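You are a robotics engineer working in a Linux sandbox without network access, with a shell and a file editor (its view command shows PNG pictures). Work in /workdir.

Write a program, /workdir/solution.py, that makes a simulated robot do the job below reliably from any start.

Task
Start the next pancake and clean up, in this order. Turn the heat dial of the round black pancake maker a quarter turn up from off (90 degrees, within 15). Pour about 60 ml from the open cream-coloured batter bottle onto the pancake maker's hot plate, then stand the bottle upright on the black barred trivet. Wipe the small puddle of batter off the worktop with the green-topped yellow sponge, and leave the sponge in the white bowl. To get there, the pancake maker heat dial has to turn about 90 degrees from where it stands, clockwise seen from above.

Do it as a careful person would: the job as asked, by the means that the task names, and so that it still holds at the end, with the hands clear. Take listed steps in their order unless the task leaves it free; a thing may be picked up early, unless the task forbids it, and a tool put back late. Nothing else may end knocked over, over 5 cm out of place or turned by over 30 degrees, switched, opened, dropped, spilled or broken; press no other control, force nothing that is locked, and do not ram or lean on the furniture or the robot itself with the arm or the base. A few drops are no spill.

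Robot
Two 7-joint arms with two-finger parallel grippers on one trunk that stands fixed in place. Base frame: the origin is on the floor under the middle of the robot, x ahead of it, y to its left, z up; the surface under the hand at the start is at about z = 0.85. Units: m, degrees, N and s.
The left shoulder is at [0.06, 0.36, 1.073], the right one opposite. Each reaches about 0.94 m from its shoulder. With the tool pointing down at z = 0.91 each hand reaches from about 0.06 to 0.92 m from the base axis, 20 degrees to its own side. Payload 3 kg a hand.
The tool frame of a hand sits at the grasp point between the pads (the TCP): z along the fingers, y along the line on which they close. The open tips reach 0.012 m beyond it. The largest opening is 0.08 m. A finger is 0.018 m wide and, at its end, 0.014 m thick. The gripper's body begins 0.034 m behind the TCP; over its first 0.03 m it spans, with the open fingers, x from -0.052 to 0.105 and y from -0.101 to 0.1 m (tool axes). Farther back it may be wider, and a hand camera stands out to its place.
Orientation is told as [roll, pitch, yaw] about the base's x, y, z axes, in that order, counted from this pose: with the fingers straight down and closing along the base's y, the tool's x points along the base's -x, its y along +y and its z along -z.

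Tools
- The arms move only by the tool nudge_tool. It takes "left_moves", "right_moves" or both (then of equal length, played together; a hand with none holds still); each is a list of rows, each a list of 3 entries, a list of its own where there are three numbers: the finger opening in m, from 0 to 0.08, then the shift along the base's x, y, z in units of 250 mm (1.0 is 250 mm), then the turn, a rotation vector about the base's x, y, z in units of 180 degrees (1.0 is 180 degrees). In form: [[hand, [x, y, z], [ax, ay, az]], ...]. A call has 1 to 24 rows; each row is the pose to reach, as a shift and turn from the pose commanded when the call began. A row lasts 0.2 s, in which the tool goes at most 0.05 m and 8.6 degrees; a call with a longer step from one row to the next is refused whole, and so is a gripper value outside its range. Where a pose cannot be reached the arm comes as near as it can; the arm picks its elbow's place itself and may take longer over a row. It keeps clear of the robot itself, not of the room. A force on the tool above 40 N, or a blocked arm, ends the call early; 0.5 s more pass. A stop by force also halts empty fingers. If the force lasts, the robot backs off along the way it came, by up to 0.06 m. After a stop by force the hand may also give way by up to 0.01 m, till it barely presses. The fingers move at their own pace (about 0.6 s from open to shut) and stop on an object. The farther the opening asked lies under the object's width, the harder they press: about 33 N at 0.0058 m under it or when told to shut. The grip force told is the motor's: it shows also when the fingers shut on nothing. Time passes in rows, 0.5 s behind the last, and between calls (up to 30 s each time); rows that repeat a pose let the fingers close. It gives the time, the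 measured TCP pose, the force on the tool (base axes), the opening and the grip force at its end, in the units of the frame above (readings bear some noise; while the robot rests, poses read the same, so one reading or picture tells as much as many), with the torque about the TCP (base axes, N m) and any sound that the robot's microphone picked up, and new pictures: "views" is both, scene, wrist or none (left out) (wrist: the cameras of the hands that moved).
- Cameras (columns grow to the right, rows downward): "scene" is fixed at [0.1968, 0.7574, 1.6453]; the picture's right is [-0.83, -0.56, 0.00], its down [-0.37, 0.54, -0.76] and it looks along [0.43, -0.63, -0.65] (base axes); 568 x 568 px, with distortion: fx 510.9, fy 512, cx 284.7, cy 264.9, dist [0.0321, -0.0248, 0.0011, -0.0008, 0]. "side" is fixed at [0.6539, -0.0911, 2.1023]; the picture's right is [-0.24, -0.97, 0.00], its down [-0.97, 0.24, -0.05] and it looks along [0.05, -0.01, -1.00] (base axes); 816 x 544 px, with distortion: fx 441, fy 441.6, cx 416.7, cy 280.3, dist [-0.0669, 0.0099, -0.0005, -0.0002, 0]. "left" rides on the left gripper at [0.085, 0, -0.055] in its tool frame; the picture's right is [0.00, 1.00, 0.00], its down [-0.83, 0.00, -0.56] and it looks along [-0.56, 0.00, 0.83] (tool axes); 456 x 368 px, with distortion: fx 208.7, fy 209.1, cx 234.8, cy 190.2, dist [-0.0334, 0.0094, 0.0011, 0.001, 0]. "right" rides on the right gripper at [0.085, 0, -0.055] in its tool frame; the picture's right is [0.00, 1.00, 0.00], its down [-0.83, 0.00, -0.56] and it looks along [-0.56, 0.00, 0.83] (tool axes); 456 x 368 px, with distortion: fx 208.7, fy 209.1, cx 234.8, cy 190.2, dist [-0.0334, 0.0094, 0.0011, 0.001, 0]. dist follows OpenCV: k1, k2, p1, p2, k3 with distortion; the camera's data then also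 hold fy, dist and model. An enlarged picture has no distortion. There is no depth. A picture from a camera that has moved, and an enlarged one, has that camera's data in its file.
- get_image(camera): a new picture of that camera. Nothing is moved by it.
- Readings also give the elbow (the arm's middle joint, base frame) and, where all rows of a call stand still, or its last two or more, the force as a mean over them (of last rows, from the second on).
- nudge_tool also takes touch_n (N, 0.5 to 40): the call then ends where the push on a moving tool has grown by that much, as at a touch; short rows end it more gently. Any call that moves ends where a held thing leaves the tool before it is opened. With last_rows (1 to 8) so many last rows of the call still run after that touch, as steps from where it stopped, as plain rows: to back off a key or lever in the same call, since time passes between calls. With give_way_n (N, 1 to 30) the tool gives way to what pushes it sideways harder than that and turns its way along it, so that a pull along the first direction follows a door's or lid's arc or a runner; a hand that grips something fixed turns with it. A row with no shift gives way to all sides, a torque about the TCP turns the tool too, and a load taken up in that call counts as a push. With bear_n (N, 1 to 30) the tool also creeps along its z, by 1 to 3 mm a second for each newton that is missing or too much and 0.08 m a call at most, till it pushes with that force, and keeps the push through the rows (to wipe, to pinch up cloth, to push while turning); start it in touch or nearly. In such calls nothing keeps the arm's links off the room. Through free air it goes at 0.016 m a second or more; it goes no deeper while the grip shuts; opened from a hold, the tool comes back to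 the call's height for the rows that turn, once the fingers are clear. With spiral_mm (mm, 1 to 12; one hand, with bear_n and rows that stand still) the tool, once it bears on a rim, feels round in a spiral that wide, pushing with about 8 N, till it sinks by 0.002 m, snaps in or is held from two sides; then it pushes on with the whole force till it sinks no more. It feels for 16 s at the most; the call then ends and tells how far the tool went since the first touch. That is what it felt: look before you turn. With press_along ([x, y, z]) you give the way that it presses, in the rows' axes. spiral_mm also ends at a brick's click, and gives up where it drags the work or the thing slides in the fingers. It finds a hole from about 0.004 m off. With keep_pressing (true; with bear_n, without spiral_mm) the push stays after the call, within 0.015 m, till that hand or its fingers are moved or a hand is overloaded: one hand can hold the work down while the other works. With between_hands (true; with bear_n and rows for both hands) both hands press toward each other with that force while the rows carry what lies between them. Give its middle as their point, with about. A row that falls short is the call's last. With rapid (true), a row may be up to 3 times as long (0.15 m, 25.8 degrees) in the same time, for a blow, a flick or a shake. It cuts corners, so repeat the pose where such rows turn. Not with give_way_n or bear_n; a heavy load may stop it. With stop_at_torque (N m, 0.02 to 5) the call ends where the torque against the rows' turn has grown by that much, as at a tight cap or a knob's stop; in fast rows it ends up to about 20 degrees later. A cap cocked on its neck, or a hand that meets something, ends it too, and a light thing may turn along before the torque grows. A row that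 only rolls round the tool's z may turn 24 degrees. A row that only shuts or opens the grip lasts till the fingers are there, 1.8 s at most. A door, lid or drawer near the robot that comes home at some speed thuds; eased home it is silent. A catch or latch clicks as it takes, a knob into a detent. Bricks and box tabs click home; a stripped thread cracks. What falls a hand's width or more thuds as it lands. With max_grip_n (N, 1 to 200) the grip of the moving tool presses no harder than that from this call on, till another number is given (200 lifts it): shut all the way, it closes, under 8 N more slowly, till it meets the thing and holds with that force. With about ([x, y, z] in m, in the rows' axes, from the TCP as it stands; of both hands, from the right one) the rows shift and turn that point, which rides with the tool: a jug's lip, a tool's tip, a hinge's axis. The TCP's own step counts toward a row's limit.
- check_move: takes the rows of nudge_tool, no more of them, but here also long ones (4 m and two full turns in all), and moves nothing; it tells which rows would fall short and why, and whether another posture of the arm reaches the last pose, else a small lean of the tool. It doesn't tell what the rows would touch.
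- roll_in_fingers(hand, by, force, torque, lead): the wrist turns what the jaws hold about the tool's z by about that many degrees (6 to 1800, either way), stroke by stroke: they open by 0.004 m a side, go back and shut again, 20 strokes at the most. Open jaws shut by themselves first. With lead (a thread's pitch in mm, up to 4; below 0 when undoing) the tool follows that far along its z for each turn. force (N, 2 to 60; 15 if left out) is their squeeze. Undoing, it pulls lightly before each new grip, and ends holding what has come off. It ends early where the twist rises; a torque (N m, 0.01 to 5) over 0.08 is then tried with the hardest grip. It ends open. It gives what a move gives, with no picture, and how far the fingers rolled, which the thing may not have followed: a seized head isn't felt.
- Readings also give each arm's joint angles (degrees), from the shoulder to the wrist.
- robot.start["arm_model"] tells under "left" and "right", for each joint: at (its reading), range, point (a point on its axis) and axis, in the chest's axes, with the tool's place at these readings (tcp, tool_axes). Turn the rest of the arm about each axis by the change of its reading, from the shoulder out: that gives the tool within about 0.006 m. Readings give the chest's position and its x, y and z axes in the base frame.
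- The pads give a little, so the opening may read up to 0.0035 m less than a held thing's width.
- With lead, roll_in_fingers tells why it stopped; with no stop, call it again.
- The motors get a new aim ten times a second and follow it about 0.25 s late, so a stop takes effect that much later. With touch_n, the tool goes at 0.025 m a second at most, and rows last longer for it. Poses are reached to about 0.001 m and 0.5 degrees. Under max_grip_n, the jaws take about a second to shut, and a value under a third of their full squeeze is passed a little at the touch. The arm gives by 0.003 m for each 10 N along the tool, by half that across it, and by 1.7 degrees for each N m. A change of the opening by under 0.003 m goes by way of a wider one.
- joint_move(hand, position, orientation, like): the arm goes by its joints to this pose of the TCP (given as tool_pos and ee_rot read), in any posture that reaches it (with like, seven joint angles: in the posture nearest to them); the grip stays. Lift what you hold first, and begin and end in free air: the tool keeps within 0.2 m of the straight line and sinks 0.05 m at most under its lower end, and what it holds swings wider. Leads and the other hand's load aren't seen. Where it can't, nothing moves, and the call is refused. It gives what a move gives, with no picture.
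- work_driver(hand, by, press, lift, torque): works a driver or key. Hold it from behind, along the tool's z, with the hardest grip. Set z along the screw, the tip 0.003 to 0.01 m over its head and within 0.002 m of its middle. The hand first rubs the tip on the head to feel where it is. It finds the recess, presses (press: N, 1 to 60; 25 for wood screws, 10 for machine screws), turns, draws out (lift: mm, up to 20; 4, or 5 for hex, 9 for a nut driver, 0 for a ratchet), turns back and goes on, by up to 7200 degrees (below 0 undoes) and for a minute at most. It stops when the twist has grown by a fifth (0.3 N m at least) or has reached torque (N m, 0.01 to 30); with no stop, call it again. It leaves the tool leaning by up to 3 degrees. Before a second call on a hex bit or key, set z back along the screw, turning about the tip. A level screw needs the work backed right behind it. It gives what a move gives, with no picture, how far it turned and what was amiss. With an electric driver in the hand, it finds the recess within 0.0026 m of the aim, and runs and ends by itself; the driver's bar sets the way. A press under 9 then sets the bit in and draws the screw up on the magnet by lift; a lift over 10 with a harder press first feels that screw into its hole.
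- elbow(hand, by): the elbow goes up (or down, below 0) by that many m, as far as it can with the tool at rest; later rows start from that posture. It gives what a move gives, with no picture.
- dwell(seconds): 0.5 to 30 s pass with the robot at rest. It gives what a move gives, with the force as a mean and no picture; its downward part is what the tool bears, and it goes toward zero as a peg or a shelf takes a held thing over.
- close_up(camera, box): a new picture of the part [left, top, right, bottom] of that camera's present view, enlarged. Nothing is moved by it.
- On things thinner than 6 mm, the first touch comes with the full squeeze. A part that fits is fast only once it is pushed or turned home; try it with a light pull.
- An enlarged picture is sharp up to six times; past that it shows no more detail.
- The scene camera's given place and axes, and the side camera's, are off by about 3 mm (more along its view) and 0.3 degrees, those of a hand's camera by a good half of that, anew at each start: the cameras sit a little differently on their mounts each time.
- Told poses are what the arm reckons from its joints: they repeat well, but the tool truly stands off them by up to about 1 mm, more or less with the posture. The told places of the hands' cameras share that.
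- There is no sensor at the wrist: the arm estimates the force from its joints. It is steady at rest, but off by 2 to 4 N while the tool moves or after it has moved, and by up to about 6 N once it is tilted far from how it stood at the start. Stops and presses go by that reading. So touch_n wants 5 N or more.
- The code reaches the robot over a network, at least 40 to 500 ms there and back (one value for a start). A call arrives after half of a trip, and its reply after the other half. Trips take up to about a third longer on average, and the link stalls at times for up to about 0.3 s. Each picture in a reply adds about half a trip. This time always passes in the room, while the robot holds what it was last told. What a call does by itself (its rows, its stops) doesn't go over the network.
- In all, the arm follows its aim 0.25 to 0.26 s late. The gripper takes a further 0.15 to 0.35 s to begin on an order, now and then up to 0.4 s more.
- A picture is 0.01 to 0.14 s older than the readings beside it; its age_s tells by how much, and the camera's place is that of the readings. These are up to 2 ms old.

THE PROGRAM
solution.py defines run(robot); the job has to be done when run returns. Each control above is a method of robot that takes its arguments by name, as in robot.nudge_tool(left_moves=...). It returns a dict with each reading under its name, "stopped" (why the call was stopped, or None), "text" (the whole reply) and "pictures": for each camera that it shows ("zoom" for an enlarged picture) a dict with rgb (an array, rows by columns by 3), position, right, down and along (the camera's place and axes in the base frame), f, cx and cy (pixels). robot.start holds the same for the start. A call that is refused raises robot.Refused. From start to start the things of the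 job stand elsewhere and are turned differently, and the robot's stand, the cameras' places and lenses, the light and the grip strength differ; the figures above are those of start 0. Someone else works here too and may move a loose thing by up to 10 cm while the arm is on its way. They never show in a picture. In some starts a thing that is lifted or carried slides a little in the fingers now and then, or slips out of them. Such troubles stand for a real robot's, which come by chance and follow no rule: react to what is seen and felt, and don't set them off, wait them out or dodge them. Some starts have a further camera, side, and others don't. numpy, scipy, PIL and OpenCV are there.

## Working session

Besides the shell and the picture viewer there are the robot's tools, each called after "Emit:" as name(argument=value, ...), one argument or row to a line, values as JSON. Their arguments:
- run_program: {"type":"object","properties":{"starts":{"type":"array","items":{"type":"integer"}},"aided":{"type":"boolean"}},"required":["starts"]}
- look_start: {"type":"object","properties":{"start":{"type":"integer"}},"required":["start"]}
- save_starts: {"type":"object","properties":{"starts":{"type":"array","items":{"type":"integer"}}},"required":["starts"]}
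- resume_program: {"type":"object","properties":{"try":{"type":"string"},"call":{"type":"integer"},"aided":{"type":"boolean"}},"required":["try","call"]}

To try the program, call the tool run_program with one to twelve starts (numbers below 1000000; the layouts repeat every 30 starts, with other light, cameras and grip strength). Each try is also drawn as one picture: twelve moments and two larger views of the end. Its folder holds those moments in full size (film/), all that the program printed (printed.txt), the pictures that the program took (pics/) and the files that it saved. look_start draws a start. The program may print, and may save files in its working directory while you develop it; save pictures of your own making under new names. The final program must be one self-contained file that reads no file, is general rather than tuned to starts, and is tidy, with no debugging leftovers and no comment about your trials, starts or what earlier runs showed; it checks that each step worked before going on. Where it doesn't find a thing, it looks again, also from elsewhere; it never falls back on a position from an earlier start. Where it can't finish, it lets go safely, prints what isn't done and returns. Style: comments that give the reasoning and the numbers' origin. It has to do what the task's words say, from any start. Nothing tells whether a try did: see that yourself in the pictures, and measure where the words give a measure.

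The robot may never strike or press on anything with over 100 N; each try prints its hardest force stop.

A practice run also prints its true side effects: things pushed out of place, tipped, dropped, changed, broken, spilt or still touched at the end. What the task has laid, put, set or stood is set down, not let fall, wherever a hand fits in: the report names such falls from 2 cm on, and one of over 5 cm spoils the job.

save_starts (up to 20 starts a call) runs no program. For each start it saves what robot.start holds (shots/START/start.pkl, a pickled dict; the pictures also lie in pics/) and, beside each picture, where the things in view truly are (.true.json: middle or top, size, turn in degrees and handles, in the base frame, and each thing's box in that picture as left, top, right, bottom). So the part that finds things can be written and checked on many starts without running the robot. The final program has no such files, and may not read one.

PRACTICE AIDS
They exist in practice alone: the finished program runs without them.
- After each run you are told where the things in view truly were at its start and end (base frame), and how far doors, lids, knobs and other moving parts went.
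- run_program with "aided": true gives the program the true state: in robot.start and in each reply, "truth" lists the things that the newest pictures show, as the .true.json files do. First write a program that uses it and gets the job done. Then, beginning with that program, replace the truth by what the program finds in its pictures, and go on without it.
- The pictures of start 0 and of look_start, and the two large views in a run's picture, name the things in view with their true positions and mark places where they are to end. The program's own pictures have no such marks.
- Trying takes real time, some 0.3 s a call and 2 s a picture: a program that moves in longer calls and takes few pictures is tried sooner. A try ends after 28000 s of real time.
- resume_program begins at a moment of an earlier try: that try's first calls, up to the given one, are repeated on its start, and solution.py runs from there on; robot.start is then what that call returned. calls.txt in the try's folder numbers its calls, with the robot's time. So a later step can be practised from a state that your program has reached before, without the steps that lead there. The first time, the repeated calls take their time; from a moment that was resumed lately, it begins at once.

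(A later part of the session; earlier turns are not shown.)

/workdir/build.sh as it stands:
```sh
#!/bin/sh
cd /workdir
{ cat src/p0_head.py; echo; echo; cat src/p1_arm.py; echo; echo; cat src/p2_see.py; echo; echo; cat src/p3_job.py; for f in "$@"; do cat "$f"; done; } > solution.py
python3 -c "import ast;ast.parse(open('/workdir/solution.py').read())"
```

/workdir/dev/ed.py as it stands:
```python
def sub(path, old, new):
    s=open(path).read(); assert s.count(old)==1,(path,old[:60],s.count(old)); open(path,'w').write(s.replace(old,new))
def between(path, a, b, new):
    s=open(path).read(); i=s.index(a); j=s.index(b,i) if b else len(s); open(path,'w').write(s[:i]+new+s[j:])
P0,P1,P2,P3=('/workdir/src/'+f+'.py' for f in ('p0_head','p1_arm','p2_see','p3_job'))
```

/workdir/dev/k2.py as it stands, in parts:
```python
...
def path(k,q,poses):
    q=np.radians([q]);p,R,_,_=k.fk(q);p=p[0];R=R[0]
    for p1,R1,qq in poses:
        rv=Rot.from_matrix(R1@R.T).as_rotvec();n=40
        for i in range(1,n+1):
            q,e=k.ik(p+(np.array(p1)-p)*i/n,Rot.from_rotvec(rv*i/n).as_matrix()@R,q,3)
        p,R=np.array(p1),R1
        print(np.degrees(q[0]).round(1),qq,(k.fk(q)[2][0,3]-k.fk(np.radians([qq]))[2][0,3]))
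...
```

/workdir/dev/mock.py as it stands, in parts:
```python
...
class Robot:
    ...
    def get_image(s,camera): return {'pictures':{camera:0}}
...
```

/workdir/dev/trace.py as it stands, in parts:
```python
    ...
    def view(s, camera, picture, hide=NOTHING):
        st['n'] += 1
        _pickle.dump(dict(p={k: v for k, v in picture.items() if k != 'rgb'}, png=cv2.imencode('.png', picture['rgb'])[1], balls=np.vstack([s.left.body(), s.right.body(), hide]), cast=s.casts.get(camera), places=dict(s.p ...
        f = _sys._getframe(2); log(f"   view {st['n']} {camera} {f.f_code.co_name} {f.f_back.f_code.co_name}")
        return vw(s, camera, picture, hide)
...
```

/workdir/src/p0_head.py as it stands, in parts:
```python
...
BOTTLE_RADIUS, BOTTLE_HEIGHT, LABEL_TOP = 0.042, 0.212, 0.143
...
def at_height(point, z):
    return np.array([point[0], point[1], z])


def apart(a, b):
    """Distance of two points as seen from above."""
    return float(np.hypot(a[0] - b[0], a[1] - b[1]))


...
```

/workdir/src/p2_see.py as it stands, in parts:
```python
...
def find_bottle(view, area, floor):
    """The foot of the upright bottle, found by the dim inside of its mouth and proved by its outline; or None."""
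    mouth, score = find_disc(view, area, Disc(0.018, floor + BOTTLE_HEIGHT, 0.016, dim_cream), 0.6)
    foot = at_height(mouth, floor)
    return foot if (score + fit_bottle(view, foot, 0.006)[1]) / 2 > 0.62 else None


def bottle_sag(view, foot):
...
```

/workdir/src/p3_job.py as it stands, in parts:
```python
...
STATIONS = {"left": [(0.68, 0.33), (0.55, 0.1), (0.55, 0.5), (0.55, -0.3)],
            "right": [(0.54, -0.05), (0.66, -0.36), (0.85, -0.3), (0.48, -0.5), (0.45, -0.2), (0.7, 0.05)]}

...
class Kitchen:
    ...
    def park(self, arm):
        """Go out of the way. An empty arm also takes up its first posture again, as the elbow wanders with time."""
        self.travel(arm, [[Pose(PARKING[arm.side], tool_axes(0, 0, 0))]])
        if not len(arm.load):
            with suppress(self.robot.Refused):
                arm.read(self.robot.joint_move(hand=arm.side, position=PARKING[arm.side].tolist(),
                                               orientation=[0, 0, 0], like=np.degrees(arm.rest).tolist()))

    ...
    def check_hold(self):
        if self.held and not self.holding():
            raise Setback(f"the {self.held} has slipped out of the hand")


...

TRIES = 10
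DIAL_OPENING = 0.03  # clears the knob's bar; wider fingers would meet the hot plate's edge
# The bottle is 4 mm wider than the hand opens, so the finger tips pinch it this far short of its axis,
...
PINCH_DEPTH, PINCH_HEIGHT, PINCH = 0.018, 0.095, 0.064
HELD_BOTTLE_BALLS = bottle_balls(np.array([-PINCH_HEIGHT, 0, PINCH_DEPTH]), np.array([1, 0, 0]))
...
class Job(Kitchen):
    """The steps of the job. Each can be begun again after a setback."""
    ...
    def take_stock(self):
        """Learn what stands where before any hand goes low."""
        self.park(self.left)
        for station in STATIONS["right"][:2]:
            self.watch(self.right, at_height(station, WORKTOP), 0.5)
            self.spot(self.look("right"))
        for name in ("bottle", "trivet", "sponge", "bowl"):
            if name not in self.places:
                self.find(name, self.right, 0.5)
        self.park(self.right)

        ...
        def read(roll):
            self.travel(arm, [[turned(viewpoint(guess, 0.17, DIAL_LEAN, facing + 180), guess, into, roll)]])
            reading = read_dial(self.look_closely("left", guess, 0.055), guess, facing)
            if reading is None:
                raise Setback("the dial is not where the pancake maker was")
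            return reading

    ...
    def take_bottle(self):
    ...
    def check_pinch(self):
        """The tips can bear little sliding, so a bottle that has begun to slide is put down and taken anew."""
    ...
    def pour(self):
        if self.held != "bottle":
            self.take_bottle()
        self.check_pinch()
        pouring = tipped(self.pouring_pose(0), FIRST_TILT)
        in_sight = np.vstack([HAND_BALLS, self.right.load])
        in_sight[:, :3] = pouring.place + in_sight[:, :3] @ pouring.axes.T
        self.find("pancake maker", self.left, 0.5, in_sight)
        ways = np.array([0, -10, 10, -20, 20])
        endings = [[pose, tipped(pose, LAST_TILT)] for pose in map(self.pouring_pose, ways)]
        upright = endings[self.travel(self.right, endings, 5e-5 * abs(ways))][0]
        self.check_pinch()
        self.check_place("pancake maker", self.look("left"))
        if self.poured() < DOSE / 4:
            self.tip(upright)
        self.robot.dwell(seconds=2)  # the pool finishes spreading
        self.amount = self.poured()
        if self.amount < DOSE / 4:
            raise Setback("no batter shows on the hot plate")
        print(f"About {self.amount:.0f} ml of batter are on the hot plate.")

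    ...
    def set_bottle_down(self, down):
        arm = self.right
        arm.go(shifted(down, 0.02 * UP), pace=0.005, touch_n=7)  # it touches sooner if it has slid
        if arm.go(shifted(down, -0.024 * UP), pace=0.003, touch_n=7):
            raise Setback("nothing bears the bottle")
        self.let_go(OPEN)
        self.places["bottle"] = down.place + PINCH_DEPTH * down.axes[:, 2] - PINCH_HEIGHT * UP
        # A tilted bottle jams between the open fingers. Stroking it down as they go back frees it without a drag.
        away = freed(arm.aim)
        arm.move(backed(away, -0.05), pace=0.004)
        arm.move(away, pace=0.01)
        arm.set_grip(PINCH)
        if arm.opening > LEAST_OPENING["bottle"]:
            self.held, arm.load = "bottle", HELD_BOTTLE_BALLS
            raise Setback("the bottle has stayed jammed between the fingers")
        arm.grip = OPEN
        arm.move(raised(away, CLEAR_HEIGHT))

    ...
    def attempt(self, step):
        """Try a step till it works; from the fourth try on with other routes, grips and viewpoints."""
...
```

```bash
cd /workdir && python3 - <<'EOF'
import sys; sys.path.insert(0,'dev')
from ed import *
sub(P2,'''    foot = at_height(mouth, floor)
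''','''    foot = at_height(mouth, floor)
    if score > 0.75 and apart(view.eye, foot) < BOTTLE_RADIUS + 0.01:
        return foot  # from right above the wall has no outline, but the mouth is at its plainest
''')
sub(P3,'''(0.45, -0.2), (0.7, 0.05)]}''','''(0.45, -0.2), (0.7, 0.05), (0.4, 0.1)]}''')
sub(P3,'TRIES = 10\n','TRIES = 15  # for each step: the bottle may slide several times running\n')
sub(P3,'''  # it touches sooner if it has slid
''','''  # it touches sooner if it has slid
        self.check_hold()
''')
EOF
cat > dev/x9.py <<'EOF'


def run(robot):
    robot.start["pictures"] = {c: robot.get_image(camera=c)["pictures"][c] for c in ("scene", "left", "right")}
    job = Job(robot)
    A = np.array
    job.places = {"pancake maker": A([.731, .288, .912]), "trivet": A([.513, -.412, .868]), "bowl": A([.896, -.342, .918]),
                  "dinner plate": A([.805, -.1, .872]), "sponge": A([.497, -.219, 0]), "bottle": A([.466, -.008, .85])}
    arm = job.right
    job.held, arm.load, arm.grip, job.firm_opening, job.bottle_home = "bottle", HELD_BOTTLE_BALLS, PINCH, arm.opening, A([.441, .002, .85])
    for step in (job.pour, job.stand_bottle):
        job.attempt(step)
EOF
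./build.sh dev/x9.py dev/trace.py; awk 'length>120' src/*.py
```

```text
(no output)
```

Emit:
resume_program(
  try="033_start460117",
  call=73,
)

```text
start 460117: the program ran to its end; ended at 231 s after 104 calls; force stops 0; side effects: sponge was laid on the spill, not wiped over it; picture: runs/039_start460117/film.png
truly, at the start (base frame, m): pancake maker heat dial middle [0.556, 0.341, 0.894], turned to 0.0 degrees (shut 0.0, open 180.0); batter bottle middle [0.441, 0.002, 0.956], turned -36.0 degrees; pancake maker middle [0.709, 0.295, 0.883], turned 163.0 degrees; trivet middle [0.513, -0.412, 0.859], turned -131.0 degrees; sponge middle [0.497, -0.219, 0.866]; cereal bowl middle [0.896, -0.342, 0.884], turned 100.0 degrees
truly, at the end (base frame, m): pancake maker heat dial middle [0.556, 0.341, 0.894], turned to 90.0 degrees (shut 0.0, open 180.0); batter bottle middle [0.514, -0.413, 0.974], turned -51.0 degrees; pancake maker middle [0.709, 0.294, 0.883], turned 163.0 degrees; trivet middle [0.513, -0.412, 0.859], turned -131.0 degrees; sponge middle [0.497, -0.219, 0.866]; cereal bowl middle [0.896, -0.342, 0.884], turned 100.0 degrees
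truly, parts that move: pancake maker heat dial turns from 0 (shut) to 180 (open) degrees: 0 at the start, 0 to 90 on the way, 90 at the end
Setback: the bottle has slid down between the fingers.
About 64 ml of batter are on the hot plate.
The bottle stands on the trivet.
```

```bash
cd /workdir && python3 - <<'EOF'
import sys; sys.path.insert(0,'dev')
from ed import *
sub(P3,'''            self.check_pinch()
            self.park(self.left)
        else:
''','''            self.park(self.left)
        else:
''')
sub(P3,'''            self.take_bottle()
            self.check_pinch()
        trivet =''','''            self.take_bottle()
        self.check_pinch()
        trivet =''')
EOF
./build.sh dev/trace.py
```

```text
(no output)
```

Emit:
run_program(
  starts=[710010,720003,730026,740019,750012,760035,770028,780021,790044,810027,820048,830039],
)

```text
start 710010: the program ran to its end; ended at 282 s after 154 calls; force stops 0; side effects: none; picture: runs/040_start710010/film.png
truly, at the start (base frame, m): pancake maker heat dial middle [0.506, 0.342, 0.894], turned to 0.0 degrees (shut 0.0, open 180.0); batter bottle middle [0.541, 0.017, 0.956], turned -113.0 degrees; pancake maker middle [0.659, 0.295, 0.883], turned 163.0 degrees; trivet middle [0.447, -0.428, 0.859], turned 113.0 degrees; sponge middle [0.447, -0.233, 0.866]; cereal bowl middle [0.909, -0.358, 0.884], turned 102.0 degrees
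truly, at the end (base frame, m): pancake maker heat dial middle [0.506, 0.341, 0.894], turned to 89.8 degrees (shut 0.0, open 180.0); batter bottle middle [0.45, -0.43, 0.974], turned -145.0 degrees; pancake maker middle [0.659, 0.295, 0.883], turned 163.0 degrees; trivet middle [0.447, -0.428, 0.859], turned 113.0 degrees; sponge middle [0.915, -0.358, 0.891]; cereal bowl middle [0.909, -0.358, 0.884], turned 102.0 degrees; pancake middle [0.756, -0.1, 0.86]; dinner plate middle [0.755, -0.1, 0.861], turned 180.0 degrees; grey turner middle [0.895, -0.65, 0.879], turned 180.0 degrees
truly, parts that move: pancake maker heat dial turns from 0 (shut) to 180 (open) degrees: 0 at the start, 0 to 89.8 on the way, 89.8 at the end
The heat dial stands at 89 degrees.
About 62 ml of batter are on the hot plate.
The bottle stands on the trivet.
The puddle is wiped up.
The sponge lies in the bowl.
The job is done.

start 720003: the program ran to its end; ended at 263 s after 161 calls; force stops 0; side effects: none; picture: runs/040_start720003/film.png
truly, at the start (base frame, m): pancake maker heat dial middle [0.556, 0.392, 0.894], turned to 0.0 degrees (shut 0.0, open 180.0); batter bottle middle [0.448, 0.054, 0.956], turned 75.0 degrees; pancake maker middle [0.709, 0.345, 0.883], turned 163.0 degrees; trivet middle [0.504, -0.346, 0.859], turned -128.0 degrees; sponge middle [0.64, -0.15, 0.866]; cereal bowl middle [0.905, -0.316, 0.884], turned 140.0 degrees
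truly, at the end (base frame, m): pancake maker heat dial middle [0.556, 0.392, 0.894], turned to 89.3 degrees (shut 0.0, open 180.0); batter bottle middle [0.508, -0.344, 0.974], turned 51.0 degrees; pancake maker middle [0.709, 0.345, 0.883], turned 163.0 degrees; trivet middle [0.504, -0.346, 0.859], turned -128.0 degrees; sponge middle [0.91, -0.308, 0.893]; cereal bowl middle [0.905, -0.316, 0.884], turned 140.0 degrees; pancake middle [0.806, -0.05, 0.86]; dinner plate middle [0.805, -0.05, 0.861], turned -180.0 degrees
truly, parts that move: pancake maker heat dial turns from 0 (shut) to 180 (open) degrees: 0 at the start, 0 to 89.3 on the way, 89.3 at the end; second tool unit drawer slides from 0 (shut) to 475 (open) mm: 0 at the start, 0 to 0 on the way, 0 at the end
The heat dial stands at 88 degrees.
About 54 ml of batter are on the hot plate.
The bottle stands on the trivet.
The puddle is wiped up.
The sponge lies in the bowl.
The job is done.

start 730026: the program ran to its end; ended at 280 s after 165 calls; force stops 0; side effects: none; picture: runs/040_start730026/film.png
truly, at the start (base frame, m): pancake maker heat dial middle [0.606, 0.292, 0.894], turned to 0.0 degrees (shut 0.0, open 180.0); batter bottle middle [0.484, -0.143, 0.956], turned -179.0 degrees; pancake maker middle [0.759, 0.245, 0.883], turned 163.0 degrees; trivet middle [0.539, -0.502, 0.859], turned -180.0 degrees; sponge middle [0.568, -0.301, 0.866]; cereal bowl middle [0.772, -0.465, 0.884], turned 101.0 degrees
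truly, at the end (base frame, m): pancake maker heat dial middle [0.606, 0.292, 0.894], turned to 89.4 degrees (shut 0.0, open 180.0); batter bottle middle [0.542, -0.503, 0.974], turned -168.0 degrees; pancake maker middle [0.759, 0.245, 0.883], turned 163.0 degrees; trivet middle [0.539, -0.502, 0.859], turned -180.0 degrees; sponge middle [0.773, -0.465, 0.89]; cereal bowl middle [0.772, -0.465, 0.884], turned 101.0 degrees
truly, parts that move: pancake maker heat dial turns from 0 (shut) to 180 (open) degrees: 0 at the start, 0 to 89.4 on the way, 89.4 at the end
The heat dial stands at 89 degrees.
About 58 ml of batter are on the hot plate.
The bottle stands on the trivet.
The puddle is wiped up.
The sponge lies in the bowl.
The job is done.

start 740019: the program ran to its end; ended at 243 s after 152 calls; force stops 0; side effects: none; picture: runs/040_start740019/film.png
truly, at the start (base frame, m): pancake maker heat dial middle [0.556, 0.342, 0.894], turned to 0.0 degrees (shut 0.0, open 180.0); batter bottle middle [0.472, 0.009, 0.956], turned 134.0 degrees; pancake maker middle [0.709, 0.295, 0.883], turned 163.0 degrees; trivet middle [0.507, -0.45, 0.859], turned 105.0 degrees; sponge middle [0.504, -0.238, 0.866]; cereal bowl middle [0.908, -0.429, 0.884], turned 82.0 degrees
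truly, at the end (base frame, m): pancake maker heat dial middle [0.556, 0.342, 0.894], turned to 89.4 degrees (shut 0.0, open 180.0); batter bottle middle [0.511, -0.449, 0.974], turned 97.0 degrees; pancake maker middle [0.709, 0.295, 0.883], turned 163.0 degrees; trivet middle [0.507, -0.45, 0.859], turned 105.0 degrees; sponge middle [0.916, -0.428, 0.893]; cereal bowl middle [0.908, -0.429, 0.884], turned 82.0 degrees; grey turner middle [0.945, -0.65, 0.879], turned 180.0 degrees; pancake middle [0.806, -0.1, 0.86]; dinner plate middle [0.805, -0.1, 0.861], turned 180.0 degrees
truly, parts that move: pancake maker heat dial turns from 0 (shut) to 180 (open) degrees: 0 at the start, 0 to 89.4 on the way, 89.4 at the end
The heat dial stands at 88 degrees.
About 55 ml of batter are on the hot plate.
The bottle stands on the trivet.
The puddle is wiped up.
The sponge lies in the bowl.
The job is done.

start 750012: the program ran to its end; ended at 396 s after 271 calls; force stops 0; side effects: none; picture: runs/040_start750012/film.png
truly, at the start (base frame, m): pancake maker heat dial middle [0.506, 0.341, 0.894], turned to 0.0 degrees (shut 0.0, open 180.0); batter bottle middle [0.413, -0.08, 0.956], turned -180.0 degrees; pancake maker middle [0.659, 0.295, 0.883], turned 163.0 degrees; trivet middle [0.447, -0.365, 0.859], turned 82.0 degrees; sponge middle [0.642, -0.369, 0.866]; cereal bowl middle [0.894, -0.413, 0.884], turned 78.0 degrees; pancake middle [0.756, -0.1, 0.86]; dinner plate middle [0.755, -0.1, 0.861], turned 180.0 degrees
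truly, at the end (base frame, m): pancake maker heat dial middle [0.506, 0.341, 0.894], turned to 90.0 degrees (shut 0.0, open 180.0); batter bottle middle [0.449, -0.363, 0.974], turned -112.0 degrees; pancake maker middle [0.659, 0.295, 0.883], turned 163.0 degrees; trivet middle [0.447, -0.365, 0.859], turned 82.0 degrees; sponge middle [0.901, -0.419, 0.894]; cereal bowl middle [0.894, -0.413, 0.884], turned 78.0 degrees; grey turner middle [0.895, -0.65, 0.879], turned 180.0 degrees; pancake middle [0.756, -0.1, 0.86]; dinner plate middle [0.755, -0.1, 0.861], turned 180.0 degrees
truly, parts that move: pancake maker heat dial turns from 0 (shut) to 180 (open) degrees: 0 at the start, 0 to 90 on the way, 90 at the end; top tool unit drawer slides from 0 (shut) to 475 (open) mm: 0 at the start, 0 to 0 on the way, 0 at the end
The heat dial stands at 90 degrees.
Setback: the bottle has slid toward the finger tips.
About 76 ml of batter are on the hot plate.
Setback: the bottle has slid toward the finger tips.
The bottle stands on the trivet.
The puddle is wiped up.
The sponge lies in the bowl.
The job is done.

start 760035: the program ran to its end; ended at 256 s after 158 calls; force stops 0; side effects: none; picture: runs/040_start760035/film.png
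truly, at the start (base frame, m): pancake maker heat dial middle [0.556, 0.392, 0.894], turned to 0.0 degrees (shut 0.0, open 180.0); batter bottle middle [0.509, 0.048, 0.956], turned 80.0 degrees; pancake maker middle [0.709, 0.345, 0.883], turned 163.0 degrees; trivet middle [0.503, -0.324, 0.859], turned -166.0 degrees; sponge middle [0.64, -0.15, 0.866]; cereal bowl middle [0.789, -0.398, 0.884], turned -11.0 degrees
truly, at the end (base frame, m): pancake maker heat dial middle [0.556, 0.392, 0.894], turned to 89.3 degrees (shut 0.0, open 180.0); batter bottle middle [0.502, -0.319, 0.974], turned 81.0 degrees; pancake maker middle [0.709, 0.345, 0.883], turned 163.0 degrees; trivet middle [0.503, -0.324, 0.859], turned -167.0 degrees; sponge middle [0.792, -0.397, 0.891]; cereal bowl middle [0.789, -0.398, 0.884], turned -11.0 degrees; grey turner middle [0.945, -0.6, 0.879], turned 180.0 degrees
truly, parts that move: pancake maker heat dial turns from 0 (shut) to 180 (open) degrees: 0 at the start, 0 to 89.3 on the way, 89.3 at the end
The heat dial stands at 88 degrees.
About 57 ml of batter are on the hot plate.
The bottle stands on the trivet.
The puddle is wiped up.
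The sponge lies in the bowl.
The job is done.

start 770028: the program ran to its end; ended at 332 s after 229 calls; force stops 0; side effects: none; picture: runs/040_start770028/film.png
truly, at the start (base frame, m): pancake maker heat dial middle [0.556, 0.391, 0.894], turned to 0.0 degrees (shut 0.0, open 180.0); batter bottle middle [0.61, 0.076, 0.956], turned -90.0 degrees; pancake maker middle [0.709, 0.345, 0.883], turned 163.0 degrees; trivet middle [0.503, -0.404, 0.859], turned 155.0 degrees; sponge middle [0.471, -0.208, 0.866]; cereal bowl middle [0.727, -0.394, 0.884], turned -81.0 degrees; pancake middle [0.806, -0.05, 0.86]; dinner plate middle [0.805, -0.05, 0.861], turned 180.0 degrees
truly, at the end (base frame, m): pancake maker heat dial middle [0.556, 0.391, 0.894], turned to 89.7 degrees (shut 0.0, open 180.0); batter bottle middle [0.504, -0.407, 0.974], turned -51.0 degrees; pancake maker middle [0.709, 0.345, 0.883], turned 163.0 degrees; trivet middle [0.503, -0.404, 0.859], turned 155.0 degrees; sponge middle [0.73, -0.396, 0.891]; cereal bowl middle [0.727, -0.394, 0.884], turned -81.0 degrees
truly, parts that move: pancake maker heat dial turns from 0 (shut) to 180 (open) degrees: 0 at the start, 0 to 89.9 on the way, 89.7 at the end
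The heat dial stands at 89 degrees.
About 60 ml of batter are on the hot plate.
Setback: the bottle has slid toward the finger tips.
The bottle stands on the trivet.
The puddle is wiped up.
The sponge lies in the bowl.
The job is done.

start 780021: the program ran to its end; ended at 277 s after 166 calls; force stops 0; side effects: none; picture: runs/040_start780021/film.png
truly, at the start (base frame, m): pancake maker heat dial middle [0.506, 0.342, 0.894], turned to 0.0 degrees (shut 0.0, open 180.0); batter bottle middle [0.558, 0.006, 0.956], turned -99.0 degrees; pancake maker middle [0.659, 0.295, 0.883], turned 163.0 degrees; trivet middle [0.446, -0.373, 0.859], turned -110.0 degrees; sponge middle [0.59, -0.2, 0.866]; cereal bowl middle [0.767, -0.48, 0.884], turned 70.0 degrees
truly, at the end (base frame, m): pancake maker heat dial middle [0.506, 0.342, 0.894], turned to 90.2 degrees (shut 0.0, open 180.0); batter bottle middle [0.447, -0.372, 0.974], turned -120.0 degrees; pancake maker middle [0.659, 0.295, 0.883], turned 163.0 degrees; trivet middle [0.446, -0.373, 0.859], turned -111.0 degrees; sponge middle [0.769, -0.481, 0.891]; cereal bowl middle [0.767, -0.48, 0.884], turned 70.0 degrees; grey turner middle [0.895, -0.65, 0.879], turned 180.0 degrees
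truly, parts that move: pancake maker heat dial turns from 0 (shut) to 180 (open) degrees: 0 at the start, 0 to 90.2 on the way, 90.2 at the end
The heat dial stands at 90 degrees.
About 55 ml of batter are on the hot plate.
The bottle stands on the trivet.
The puddle is wiped up.
The sponge lies in the bowl.
The job is done.

start 790044: the program ran to its end; ended at 319 s after 203 calls; force stops 0; side effects: none; picture: runs/040_start790044/film.png
truly, at the start (base frame, m): pancake maker heat dial middle [0.556, 0.342, 0.894], turned to 0.0 degrees (shut 0.0, open 180.0); batter bottle middle [0.449, -0.013, 0.956], turned -81.0 degrees; pancake maker middle [0.709, 0.295, 0.883], turned 163.0 degrees; trivet middle [0.491, -0.437, 0.859], turned 73.0 degrees; sponge middle [0.485, -0.25, 0.866]; cereal bowl middle [0.923, -0.428, 0.884], turned -52.0 degrees
truly, at the end (base frame, m): pancake maker heat dial middle [0.556, 0.342, 0.894], turned to 89.4 degrees (shut 0.0, open 180.0); batter bottle middle [0.497, -0.44, 0.974], turned -80.0 degrees; pancake maker middle [0.709, 0.295, 0.883], turned 163.0 degrees; trivet middle [0.491, -0.437, 0.859], turned 73.0 degrees; sponge middle [0.933, -0.436, 0.894]; cereal bowl middle [0.923, -0.428, 0.884], turned -52.0 degrees; grey turner middle [0.945, -0.65, 0.879], turned 180.0 degrees; pancake middle [0.806, -0.1, 0.86]; dinner plate middle [0.805, -0.1, 0.861], turned 180.0 degrees
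truly, parts that move: pancake maker heat dial turns from 0 (shut) to 180 (open) degrees: 0 at the start, 0 to 89.4 on the way, 89.4 at the end
The heat dial stands at 88 degrees.
Setback: the bottle has slid toward the finger tips.
About 56 ml of batter are on the hot plate.
The bottle stands on the trivet.
The puddle is wiped up.
The sponge lies in the bowl.
The job is done.

start 810027: the program ran to its end; ended at 307 s after 207 calls; force stops 0; side effects: none; picture: runs/040_start810027/film.png
truly, at the start (base frame, m): pancake maker heat dial middle [0.556, 0.342, 0.894], turned to 0.0 degrees (shut 0.0, open 180.0); batter bottle middle [0.44, -0.045, 0.956], turned -68.0 degrees; pancake maker middle [0.709, 0.295, 0.883], turned 163.0 degrees; trivet middle [0.526, -0.504, 0.859], turned 30.0 degrees; sponge middle [0.466, -0.164, 0.866]; cereal bowl middle [0.834, -0.373, 0.884], turned -167.0 degrees
truly, at the end (base frame, m): pancake maker heat dial middle [0.556, 0.342, 0.894], turned to 88.8 degrees (shut 0.0, open 180.0); batter bottle middle [0.527, -0.506, 0.974], turned -24.0 degrees; pancake maker middle [0.709, 0.295, 0.883], turned 163.0 degrees; trivet middle [0.526, -0.504, 0.859], turned 30.0 degrees; sponge middle [0.834, -0.373, 0.89]; cereal bowl middle [0.834, -0.373, 0.884], turned -167.0 degrees; pancake middle [0.806, -0.1, 0.86]; dinner plate middle [0.805, -0.1, 0.861], turned 180.0 degrees
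truly, parts that move: pancake maker heat dial turns from 0 (shut) to 180 (open) degrees: 0 at the start, 0 to 88.9 on the way, 88.8 at the end
The heat dial stands at 88 degrees.
About 57 ml of batter are on the hot plate.
Setback: the bottle has slid toward the finger tips.
The bottle stands on the trivet.
The puddle is wiped up.
The sponge lies in the bowl.
The job is done.

start 820048: the program ran to its end; ended at 248 s after 151 calls; force stops 0; side effects: none; picture: runs/040_start820048/film.png
truly, at the start (base frame, m): pancake maker heat dial middle [0.556, 0.292, 0.894], turned to 0.0 degrees (shut 0.0, open 180.0); batter bottle middle [0.484, -0.053, 0.956], turned -99.0 degrees; pancake maker middle [0.709, 0.245, 0.883], turned 163.0 degrees; trivet middle [0.49, -0.526, 0.859], turned 89.0 degrees; sponge middle [0.539, -0.33, 0.866]; cereal bowl middle [0.729, -0.48, 0.884], turned -19.0 degrees
truly, at the end (base frame, m): pancake maker heat dial middle [0.556, 0.292, 0.894], turned to 89.3 degrees (shut 0.0, open 180.0); batter bottle middle [0.494, -0.525, 0.974], turned -111.0 degrees; pancake maker middle [0.709, 0.245, 0.883], turned 163.0 degrees; trivet middle [0.49, -0.526, 0.859], turned 89.0 degrees; sponge middle [0.73, -0.479, 0.891]; cereal bowl middle [0.729, -0.48, 0.884], turned -19.0 degrees; pancake middle [0.806, -0.15, 0.86]; dinner plate middle [0.805, -0.15, 0.861], turned 180.0 degrees
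truly, parts that move: pancake maker heat dial turns from 0 (shut) to 180 (open) degrees: 0 at the start, 0 to 89.3 on the way, 89.3 at the end
The heat dial stands at 89 degrees.
About 63 ml of batter are on the hot plate.
The bottle stands on the trivet.
The puddle is wiped up.
The sponge lies in the bowl.
The job is done.

start 830039: the program ran to its end; ended at 237 s after 163 calls; force stops 0; side effects: none; picture: runs/040_start830039/film.png
truly, at the start (base frame, m): pancake maker heat dial middle [0.456, 0.442, 0.894], turned to 0.0 degrees (shut 0.0, open 180.0); batter bottle middle [0.367, 0.068, 0.956], turned 77.0 degrees; pancake maker middle [0.609, 0.395, 0.883], turned 163.0 degrees; trivet middle [0.416, -0.392, 0.859], turned 96.0 degrees; sponge middle [0.54, -0.1, 0.866]; cereal bowl middle [0.854, -0.237, 0.884], turned 108.0 degrees; pancake middle [0.706, 0.0, 0.86]; dinner plate middle [0.705, 0.0, 0.861], turned -180.0 degrees
truly, at the end (base frame, m): pancake maker heat dial middle [0.456, 0.442, 0.894], turned to 90.1 degrees (shut 0.0, open 180.0); batter bottle middle [0.42, -0.388, 0.974], turned 26.0 degrees; pancake maker middle [0.609, 0.395, 0.883], turned 163.0 degrees; trivet middle [0.416, -0.392, 0.859], turned 96.0 degrees; sponge middle [0.86, -0.235, 0.892]; cereal bowl middle [0.854, -0.237, 0.884], turned 108.0 degrees; pancake middle [0.706, 0.0, 0.86]; dinner plate middle [0.705, 0.0, 0.861], turned -180.0 degrees
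truly, parts that move: pancake maker heat dial turns from 0 (shut) to 180 (open) degrees: 0 at the start, 0 to 90.2 on the way, 90.1 at the end; top tool unit drawer slides from 0 (shut) to 475 (open) mm: 0 at the start, 0 to 0 on the way, 0 at the end; second tool unit drawer slides from 0 (shut) to 475 (open) mm: 0 at the start, 0 to 0 on the way, 0 at the end
The heat dial stands at 90 degrees.
About 57 ml of batter are on the hot plate.
The bottle stands on the trivet.
The puddle is wiped up.
The sponge lies in the bowl.
The job is done.
```

```bash
cd /workdir && cat > /tmp/pl.py <<'EOF'
import re,sys,glob
R=[]
for r in sys.argv[1:]:
  for f in sorted(glob.glob(f'/workdir/runs/{r}_*/trace.txt')):
    L=open(f).read().splitlines(); out=[]; t=0; on=False
    for l in L:
        if m:=re.match(r' +t([\d.]+) (\w) .*/([\d.]+)',l): t=float(m[1]); o=float(m[3])
        elif 'view' in l: on='poured' in l
        elif l.startswith('    batter') and on: out.append((t,float(l.split()[1])*.32,o))
        elif l.startswith('>> About'): break
    if out: R.append((out[-1][1],f.split('/')[3].replace('start',''),round(out[2][0]-out[1][0],1),round((out[0][2]-out[-1][2])*1000,1),' '.join(f'{a:.0f}' for _,a,_ in out[1:])))
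for r in sorted(R): print(*r[1:],sep=' | ')
EOF
python3 /tmp/pl.py 028 031 038 040
```

```text
031_76 | 1.5 | 2.5 | 10 28 53
038_620015 | 1.6 | 0.3 | 12 35 54
040_720003 | 1.4 | 0.0 | 11 30 54
031_75 | 1.3 | 0.0 | 10 29 54
040_780021 | 1.4 | 0.0 | 12 30 55
040_740019 | 1.3 | 0.2 | 9 29 55
038_75 | 1.2 | 0.0 | 9 27 56
031_77 | 2.0 | 0.3 | 13 36 56
040_790044 | 1.3 | 0.0 | 11 31 56
031_79 | 1.4 | 0.1 | 12 32 56
031_71 | 1.9 | 0.2 | 13 35 57
031_72 | 1.1 | 0.0 | 10 29 57
040_830039 | 1.1 | 0.2 | 9 25 38 57
040_760035 | 1.5 | 0.0 | 11 32 57
038_650028 | 1.3 | 0.2 | 11 31 57
040_810027 | 1.3 | 2.1 | 10 29 58
038_700016 | 1.7 | 0.2 | 14 37 58
031_73 | 1.3 | 0.2 | 10 31 58
028_67 | 1.1 | 0.1 | 9 28 58
031_69 | 1.2 | 0.0 | 9 27 39 58
040_730026 | 1.6 | 0.0 | 13 34 58
028_65 | 1.2 | 0.1 | 10 30 59
038_630016 | 1.0 | 0.3 | 8 24 35 45 59
028_63 | 1.5 | 0.2 | 13 34 59
040_770028 | 0.9 | 4.7 | 7 22 32 42 60
028_54 | 0.9 | 0.0 | 8 24 37 60
031_70 | 1.3 | 0.0 | 11 30 61
038_670019 | 1.2 | 0.3 | 9 26 37 61
038_680006 | 1.3 | 1.4 | 8 25 36 44 61
028_57 | 1.0 | 0.1 | 10 27 40 61
038_63 | 1.6 | 0.2 | 14 38 61
040_710010 | 1.8 | 0.0 | 14 38 62
040_820048 | 1.4 | 0.0 | 11 32 63
038_640007 | 1.1 | 0.2 | 9 24 37 63
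028_64 | 1.8 | 0.0 | 13 36 63
028_55 | 1.0 | 0.0 | 9 25 35 45 64
031_68 | 0.9 | 0.0 | 7 21 33 42 48 64
028_61 | 1.1 | 0.0 | 8 23 35 44 51 65
031_74 | 1.0 | 0.0 | 7 21 32 41 48 66
038_660019 | 1.2 | 0.0 | 9 23 34 40 54 66
038_610004 | 1.1 | 0.3 | 8 22 33 42 49 67
038_460117 | 0.9 | 0.1 | 7 23 33 41 49 67
028_58 | 1.0 | 0.0 | 9 24 36 45 67
028_59 | 2.0 | 0.0 | 16 43 68
028_62 | 1.1 | 0.2 | 9 24 36 45 51 71
028_66 | 1.0 | 0.3 | 7 20 28 37 43 49 72
031_78 | 1.7 | 0.3 | 14 37 74
040_750012 | 1.2 | 1.1 | 7 23 35 45 76
```

```bash
cd /workdir && ls && cat build.sh && wc -l src/* && grep -n "def pour" -A140 src/p3_job.py | head -260
```

```text
build.sh
dev
pics
runs
shots
solution.py
src
start0
view
#!/bin/sh
cd /workdir
{ cat src/p0_head.py; echo; echo; cat src/p1_arm.py; echo; echo; cat src/p2_see.py; echo; echo; cat src/p3_job.py; for f in "$@"; do cat "$f"; done; } > solution.py
python3 -c "import ast;ast.parse(open('/workdir/solution.py').read())"
  116 src/p0_head.py
  172 src/p1_arm.py
  246 src/p2_see.py
  659 src/p3_job.py
 1193 total
290:    def pouring_pose(self, way):
291-        """The upright bottle, placed so that when tipped to the left its stream meets the hot plate's middle."""
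292-        return raised(pinch_pose(self.places["pancake maker"] - 0.135 * heading(way + 90), way), CARRY_HEIGHT)
293-
294-    def take_bottle(self):
295-        arm = self.right
296-        self.park(self.left)
297-        self.find("bottle", arm, 0.5)
298-        foot, ready = self.places["bottle"], self.pouring_pose(0)
299-        ways, endings = list(product(range(-80, 21, 10), (-1, 1))), []
300-        for way, side in ways:
301-            grip = pinch_pose(foot, way)
302-            endings.append([shifted(backed(grip, 0.1), 0.21 * UP), backed(grip, 0.1), grip,
303-                            backed(pinch_pose(foot, way + 15 * side), 0.02), freed(grip), raised(grip, CARRY_HEIGHT),
304-                            ready, tipped(ready, FIRST_TILT)])
305-        way, side = ways[self.travel(arm, endings, [3e-5 * abs(w + 7 * s + 40) for w, s in ways], "bottle")]
306-
307-        # Come down behind it and close in, looking at each stage whether it is still there.
308-        self.check_place("bottle", self.look("right"))
309-        foot = self.places["bottle"]
310-        for back, up in ((0.1, 0.1), (0.1, 0.0), (0.045, 0.0)):
311-            arm.move(shifted(backed(pinch_pose(foot, way), back), up * UP), pace=0.025)
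312-            seen, clarity = fit_bottle(self.look("right"), foot, 0.04)
313-            if clarity < 0.55 or apart(seen, foot) > NEARBY:
314-                raise Setback("the bottle is no longer where it was")
315-            foot = seen
316-        if self.bottle_home is None:
317-            self.bottle_home = foot
318-        self.pinch_bottle(foot, way, side)
319-        self.held, self.firm_opening, arm.load = "bottle", arm.opening, HELD_BOTTLE_BALLS
320-        arm.move(shifted(arm.aim, 0.01 * UP), pace=0.004)  # a poor hold fails here, where that does no harm
321-        self.check_hold()
322-        arm.move(raised(arm.aim, CARRY_HEIGHT), pace=0.015)
323-
324-    def pinch_bottle(self, foot, way, side):
325-        """Get a firm hold of the bottle, turning the hand to that side if need be.
326-
327-        The wall has flats, 30 degrees apart. Where the tips meet steep ones they slide and close by a millimetre
328-        or more. That turns the bottle to a quarter of a flat from a good hold, one way or the other; if they
329-        close by much more, it is half a flat off. A slight push seats the bottle between the tips.
330-        """
331-        arm, swing = self.right, 0.0
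332-        for push, allowed, step in [(0.005, 0.0009, 5), (0.003, 0.0009, -7.5), (0.003, 0.0009, 5),
333-                                    (0.003, 0.002, -7.5), (0.003, 0.003, 0)]:
334-            grip = pinch_pose(foot, way + side * swing)
335-            arm.move(backed(grip, 0.02), pace=0.015, swing=4)
336-            arm.move(backed(grip, -push), pace=0.004)
337-            wide = arm.opening
338-            arm.set_grip(PINCH)
339-            closed_by = wide - arm.opening
340-            foot = self.places["bottle"] = foot + (push + 1.3 * closed_by) * grip.axes[:, 2]
341-            if closed_by < allowed:
342-                return
343-            arm.set_grip(OPEN)
344-            arm.move(backed(arm.aim, 0.015))
345-            swing += step if closed_by < 0.007 else np.copysign(15, 7 - swing)
346-        raise Setback("the fingers get no firm hold of the bottle")
347-
348-    def check_pinch(self):
349-        """The tips can bear little sliding, so a bottle that has begun to slide is put down and taken anew."""
350-        arm = self.right
351-        self.check_hold()
352-        if arm.opening < self.firm_opening - 0.0008:
353-            raise Setback("the bottle has slid toward the finger tips")
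354-        foot = arm.pose.place + PINCH_DEPTH * arm.pose.axes[:, 2] - PINCH_HEIGHT * UP
355-        picture = self.robot.get_image(camera="right")["pictures"]["right"]
356-        without_load = arm.body()[:-len(arm.load)]
357-        # The foot is carried 34 mm above the hot plate; more than half of that has to remain.
358-        if bottle_sag(View(picture, without_load, self.casts["right"]), foot) > 0.015:
359-            raise Setback("the bottle has slid down between the fingers")
360-
361:    def poured(self):
362-        """Millilitres of batter on the hot plate, by the area that it has spread to."""
363-        pool = find_batter(self.look("left"), (self.places["pancake maker"], 0.11), HOT_PLATE_TOP + POOL_DEPTH, pancake)
364-        return len(pool) * 0.002 ** 2 * POOL_DEPTH * 1e6
365-
366-    def tip(self, upright):
367-        """Pour the dose in one go: once the stream stops, the pancake sets and more batter no longer widens it."""
368-        arm, tilt = self.right, FIRST_TILT
369-
370-        def play(tilts):
371-            if not arm.play([tipped(upright, t) for t in tilts]):
372-                raise Setback(f"the pour was cut short: {arm.hindrance}")
373-
374-        try:
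375-            play([*np.linspace(5, tilt - 10.5, 16), *(tilt - np.array([7.5, 5, 3, 1.5, 0.5, 0]))])
376-            amount, seconds_left, cycle = self.poured(), np.inf, 0
377-            while seconds_left > cycle and tilt < LAST_TILT:
378-                began, before = arm.time, amount
379-                play([tilt])
380-                cycle, amount = arm.time - began, self.poured()
381-                flow = (amount - before) / cycle
382-                if flow < LEAST_FLOW:
383-                    tilt, flow = tilt + 0.5, LEAST_FLOW
384-                # It runs on while the picture comes, the order goes and the arm catches up.
385-                seconds_left = (DOSE - amount) / flow - (0.6 * cycle + 0.4)
386-            play([tilt] * round(np.clip(seconds_left, 0, 2) / ROW_TIME) + [tilt - 3.5, tilt - 9.5])
387-        finally:
388-            arm.go(upright, swing=6)
389-
390:    def pour(self):
391-        if self.held != "bottle":
392-            self.take_bottle()
393-        self.check_pinch()
394-        pouring = tipped(self.pouring_pose(0), FIRST_TILT)
395-        in_sight = np.vstack([HAND_BALLS, self.right.load])
396-        in_sight[:, :3] = pouring.place + in_sight[:, :3] @ pouring.axes.T
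397-        self.find("pancake maker", self.left, 0.5, in_sight)
398-        ways = np.array([0, -10, 10, -20, 20])
399-        endings = [[pose, tipped(pose, LAST_TILT)] for pose in map(self.pouring_pose, ways)]
400-        upright = endings[self.travel(self.right, endings, 5e-5 * abs(ways))][0]
401-        self.check_pinch()
402-        self.check_place("pancake maker", self.look("left"))
403-        if self.poured() < DOSE / 4:
404-            self.tip(upright)
405-        self.robot.dwell(seconds=2)  # the pool finishes spreading
406-        self.amount = self.poured()
407-        if self.amount < DOSE / 4:
408-            raise Setback("no batter shows on the hot plate")
409-        print(f"About {self.amount:.0f} ml of batter are on the hot plate.")
410-
411-    def carry_bottle_over(self, foot, target=None):
412-        """Bring the bottle above that place, turning it least. Gives the pose in which it will stand there."""
413-        swings = np.arange(-120, 121, 10)
414-        downs = [pinch_pose(foot, bearing(self.right.aim.axes[:, 2]) + swing) for swing in swings]
415-        endings = [[raised(down, CARRY_HEIGHT), down, freed(down), raised(freed(down), CLEAR_HEIGHT)] for down in downs]
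416-        return downs[self.travel(self.right, endings, 3e-5 * abs(swings), target)]
417-
418-    def set_bottle_down(self, down):
419-        arm = self.right
420-        arm.go(shifted(down, 0.02 * UP), pace=0.005, touch_n=7)  # it touches sooner if it has slid
421-        self.check_hold()
422-        if arm.go(shifted(down, -0.024 * UP), pace=0.003, touch_n=7):
423-            raise Setback("nothing bears the bottle")
424-        self.let_go(OPEN)
425-        self.places["bottle"] = down.place + PINCH_DEPTH * down.axes[:, 2] - PINCH_HEIGHT * UP
426-        # A tilted bottle jams between the open fingers. Stroking it down as they go back frees it without a drag.
427-        away = freed(arm.aim)
428-        arm.move(backed(away, -0.05), pace=0.004)
429-        arm.move(away, pace=0.01)
430-        arm.set_grip(PINCH)
431-        if arm.opening > LEAST_OPENING["bottle"]:
432-            self.held, arm.load = "bottle", HELD_BOTTLE_BALLS
433-            raise Setback("the bottle has stayed jammed between the fingers")
434-        arm.grip = OPEN
435-        arm.move(raised(away, CLEAR_HEIGHT))
436-
437-    def let_go(self, opening):
438-        self.right.set_grip(opening)
439-        self.held, self.fallen, self.right.load = None, False, NOTHING
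440-
441-    def stand_bottle(self):
442-        arm = self.right
443-        if self.held == "bottle":
444-            self.park(self.left)
445-        else:
446-            self.find("trivet", arm, 0.5)
447-            self.find("bottle", arm, 0.5)
448-            if self.may_stay(self.bottle_on_trivet()):
449-                return
450-            self.take_bottle()
451-        self.check_pinch()
452-        trivet = self.places["trivet"]
453-        down = self.carry_bottle_over(trivet, "trivet")
454-        self.check_hold()
455-
456-        # The bottle hides the trivet from the hand that holds it, so another camera has to look.
457-        if self.confirm("trivet", self.look_closely("scene", trivet, 0.22)) is None:
458-            self.watch(self.left, trivet, 0.75)
459-            if self.confirm("trivet", self.look_closely("left", trivet, 0.22)) is None:
460-                raise Setback("the trivet is no longer where it was")
461-            self.park(self.left)
462-        self.set_bottle_down(down)
463-        self.find("bottle", arm, 0.5)
464-        if not self.bottle_on_trivet():
465-            raise Setback("the bottle does not stand wholly on the trivet")
466-        print("The bottle stands on the trivet.")
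467-
468-    def bottle_on_trivet(self):
469-        return apart(self.places["bottle"], self.places["trivet"]) < DISCS["trivet"].radius - BOTTLE_RADIUS - 0.01
470-
471-    # ---- the sponge
472-
473-    def take_sponge(self):
474-        arm = self.right
475-        arm.grip = SPONGE_OPENING
476-        self.find("sponge", arm, 0.45)
477-        along = (self.places["sponge"][2] + 90) % 180 - 90
478-
479-        def grip(end, lean):
480-            yaw = along + (self.places["sponge"][2] - along + 90) % 180 - 90
481-            place = at_height(self.places["sponge"], WORKTOP + SPONGE_GRIP)
482-            return Pose(place, tool_axes(0, lean, yaw + end))
483-
484-        ways = list(product((0, 180), (0, -10, 10, -20, 20)))
485-        endings = [[shifted(grip(*way), 0.12 * UP), grip(*way)] for way in ways]
486-        way = ways[self.travel(arm, endings, np.abs(ways) @ [5e-6, 3e-4], "sponge")]
487-        for up in (0.12, 0.04):
488-            arm.move(shifted(grip(*way), up * UP), pace=0.025)
489-            self.check_place("sponge", self.look("right", self.standing_bottle()))
490-        arm.move(shifted(grip(*way), 0.03 * UP))
491-        if not arm.go(grip(*way), pace=0.005, touch_n=10):  # it may lie on something
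492-            arm.move(shifted(arm.aim, 0.004 * UP))
493-        arm.set_grip(SHUT, force=12)  # squashes it to about half its width
494-        self.held, self.taken_at, arm.load = "sponge", arm.aim, SPONGE_BALLS
495-        arm.move(shifted(arm.aim, 0.06 * UP), pace=0.015)
496-        self.check_hold()
497-
498-    def sponge_axes(self, yaw):
499-        """Tool axes that keep the sponge as level as it lay, with its length along yaw."""
500-        return turn(UP, yaw + 90 - bearing(self.taken_at.axes[:, 1])) @ self.taken_at.axes
501-
502-    def batter_on_worktop(self, target, distance, area):
503-        self.watch(self.right, at_height(target, WORKTOP), distance)
504-        self.check_hold()
505-        view = self.look("right", self.standing_bottle())
506-        self.spot(view, ["dinner plate"])
507-        # The pancakes have the batter's colour too.
508-        besides = [(self.places[name], DISCS[name].radius + 0.015) for name in DISCS if name in self.places]
509-        return find_batter(view, area, WORKTOP, batter, besides)
510-
511-    def find_puddle(self):
512-        for station in STATIONS["right"]:
513-            patch = self.batter_on_worktop(station, 0.45, WORK_AREA)
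514-            if 6e-4 < len(patch) * 0.002 ** 2 < 120e-4:  # more than drops, less than a hand would cover
515-                return patch.mean(0)
516-        raise Setback("the puddle is not to be seen")
517-
518-    def stroke_over(self, patch):
519-        """Wipe across the patch and back, the sponge's long side ahead, in two lanes that overlap."""
520-        arm, middle = self.right, patch.mean(0)
521-        ways, endings = list(range(-150, 181, 30)), []
522-        for yaw in ways:
523-            endings.append([])
524-            for ahead, lane in ((heading(yaw + 90), 0.008), (heading(yaw - 90), -0.008)):
525-                extent = (patch - middle) @ ahead
526-                start, end = (Pose(middle + lane * heading(yaw) + d * ahead + SPONGE_GRIP * UP, self.sponge_axes(yaw))
527-                              for d in (extent.min() - SPONGE_WIDTH / 2, extent.max() + 0.015))
528-                endings[-1] += [shifted(start, 0.06 * UP), start, end]
529-        strokes = endings[self.travel(arm, endings, 1e-5 * np.abs(ways))]
530-        for start, end in (strokes[1:3], strokes[4:6]):
```

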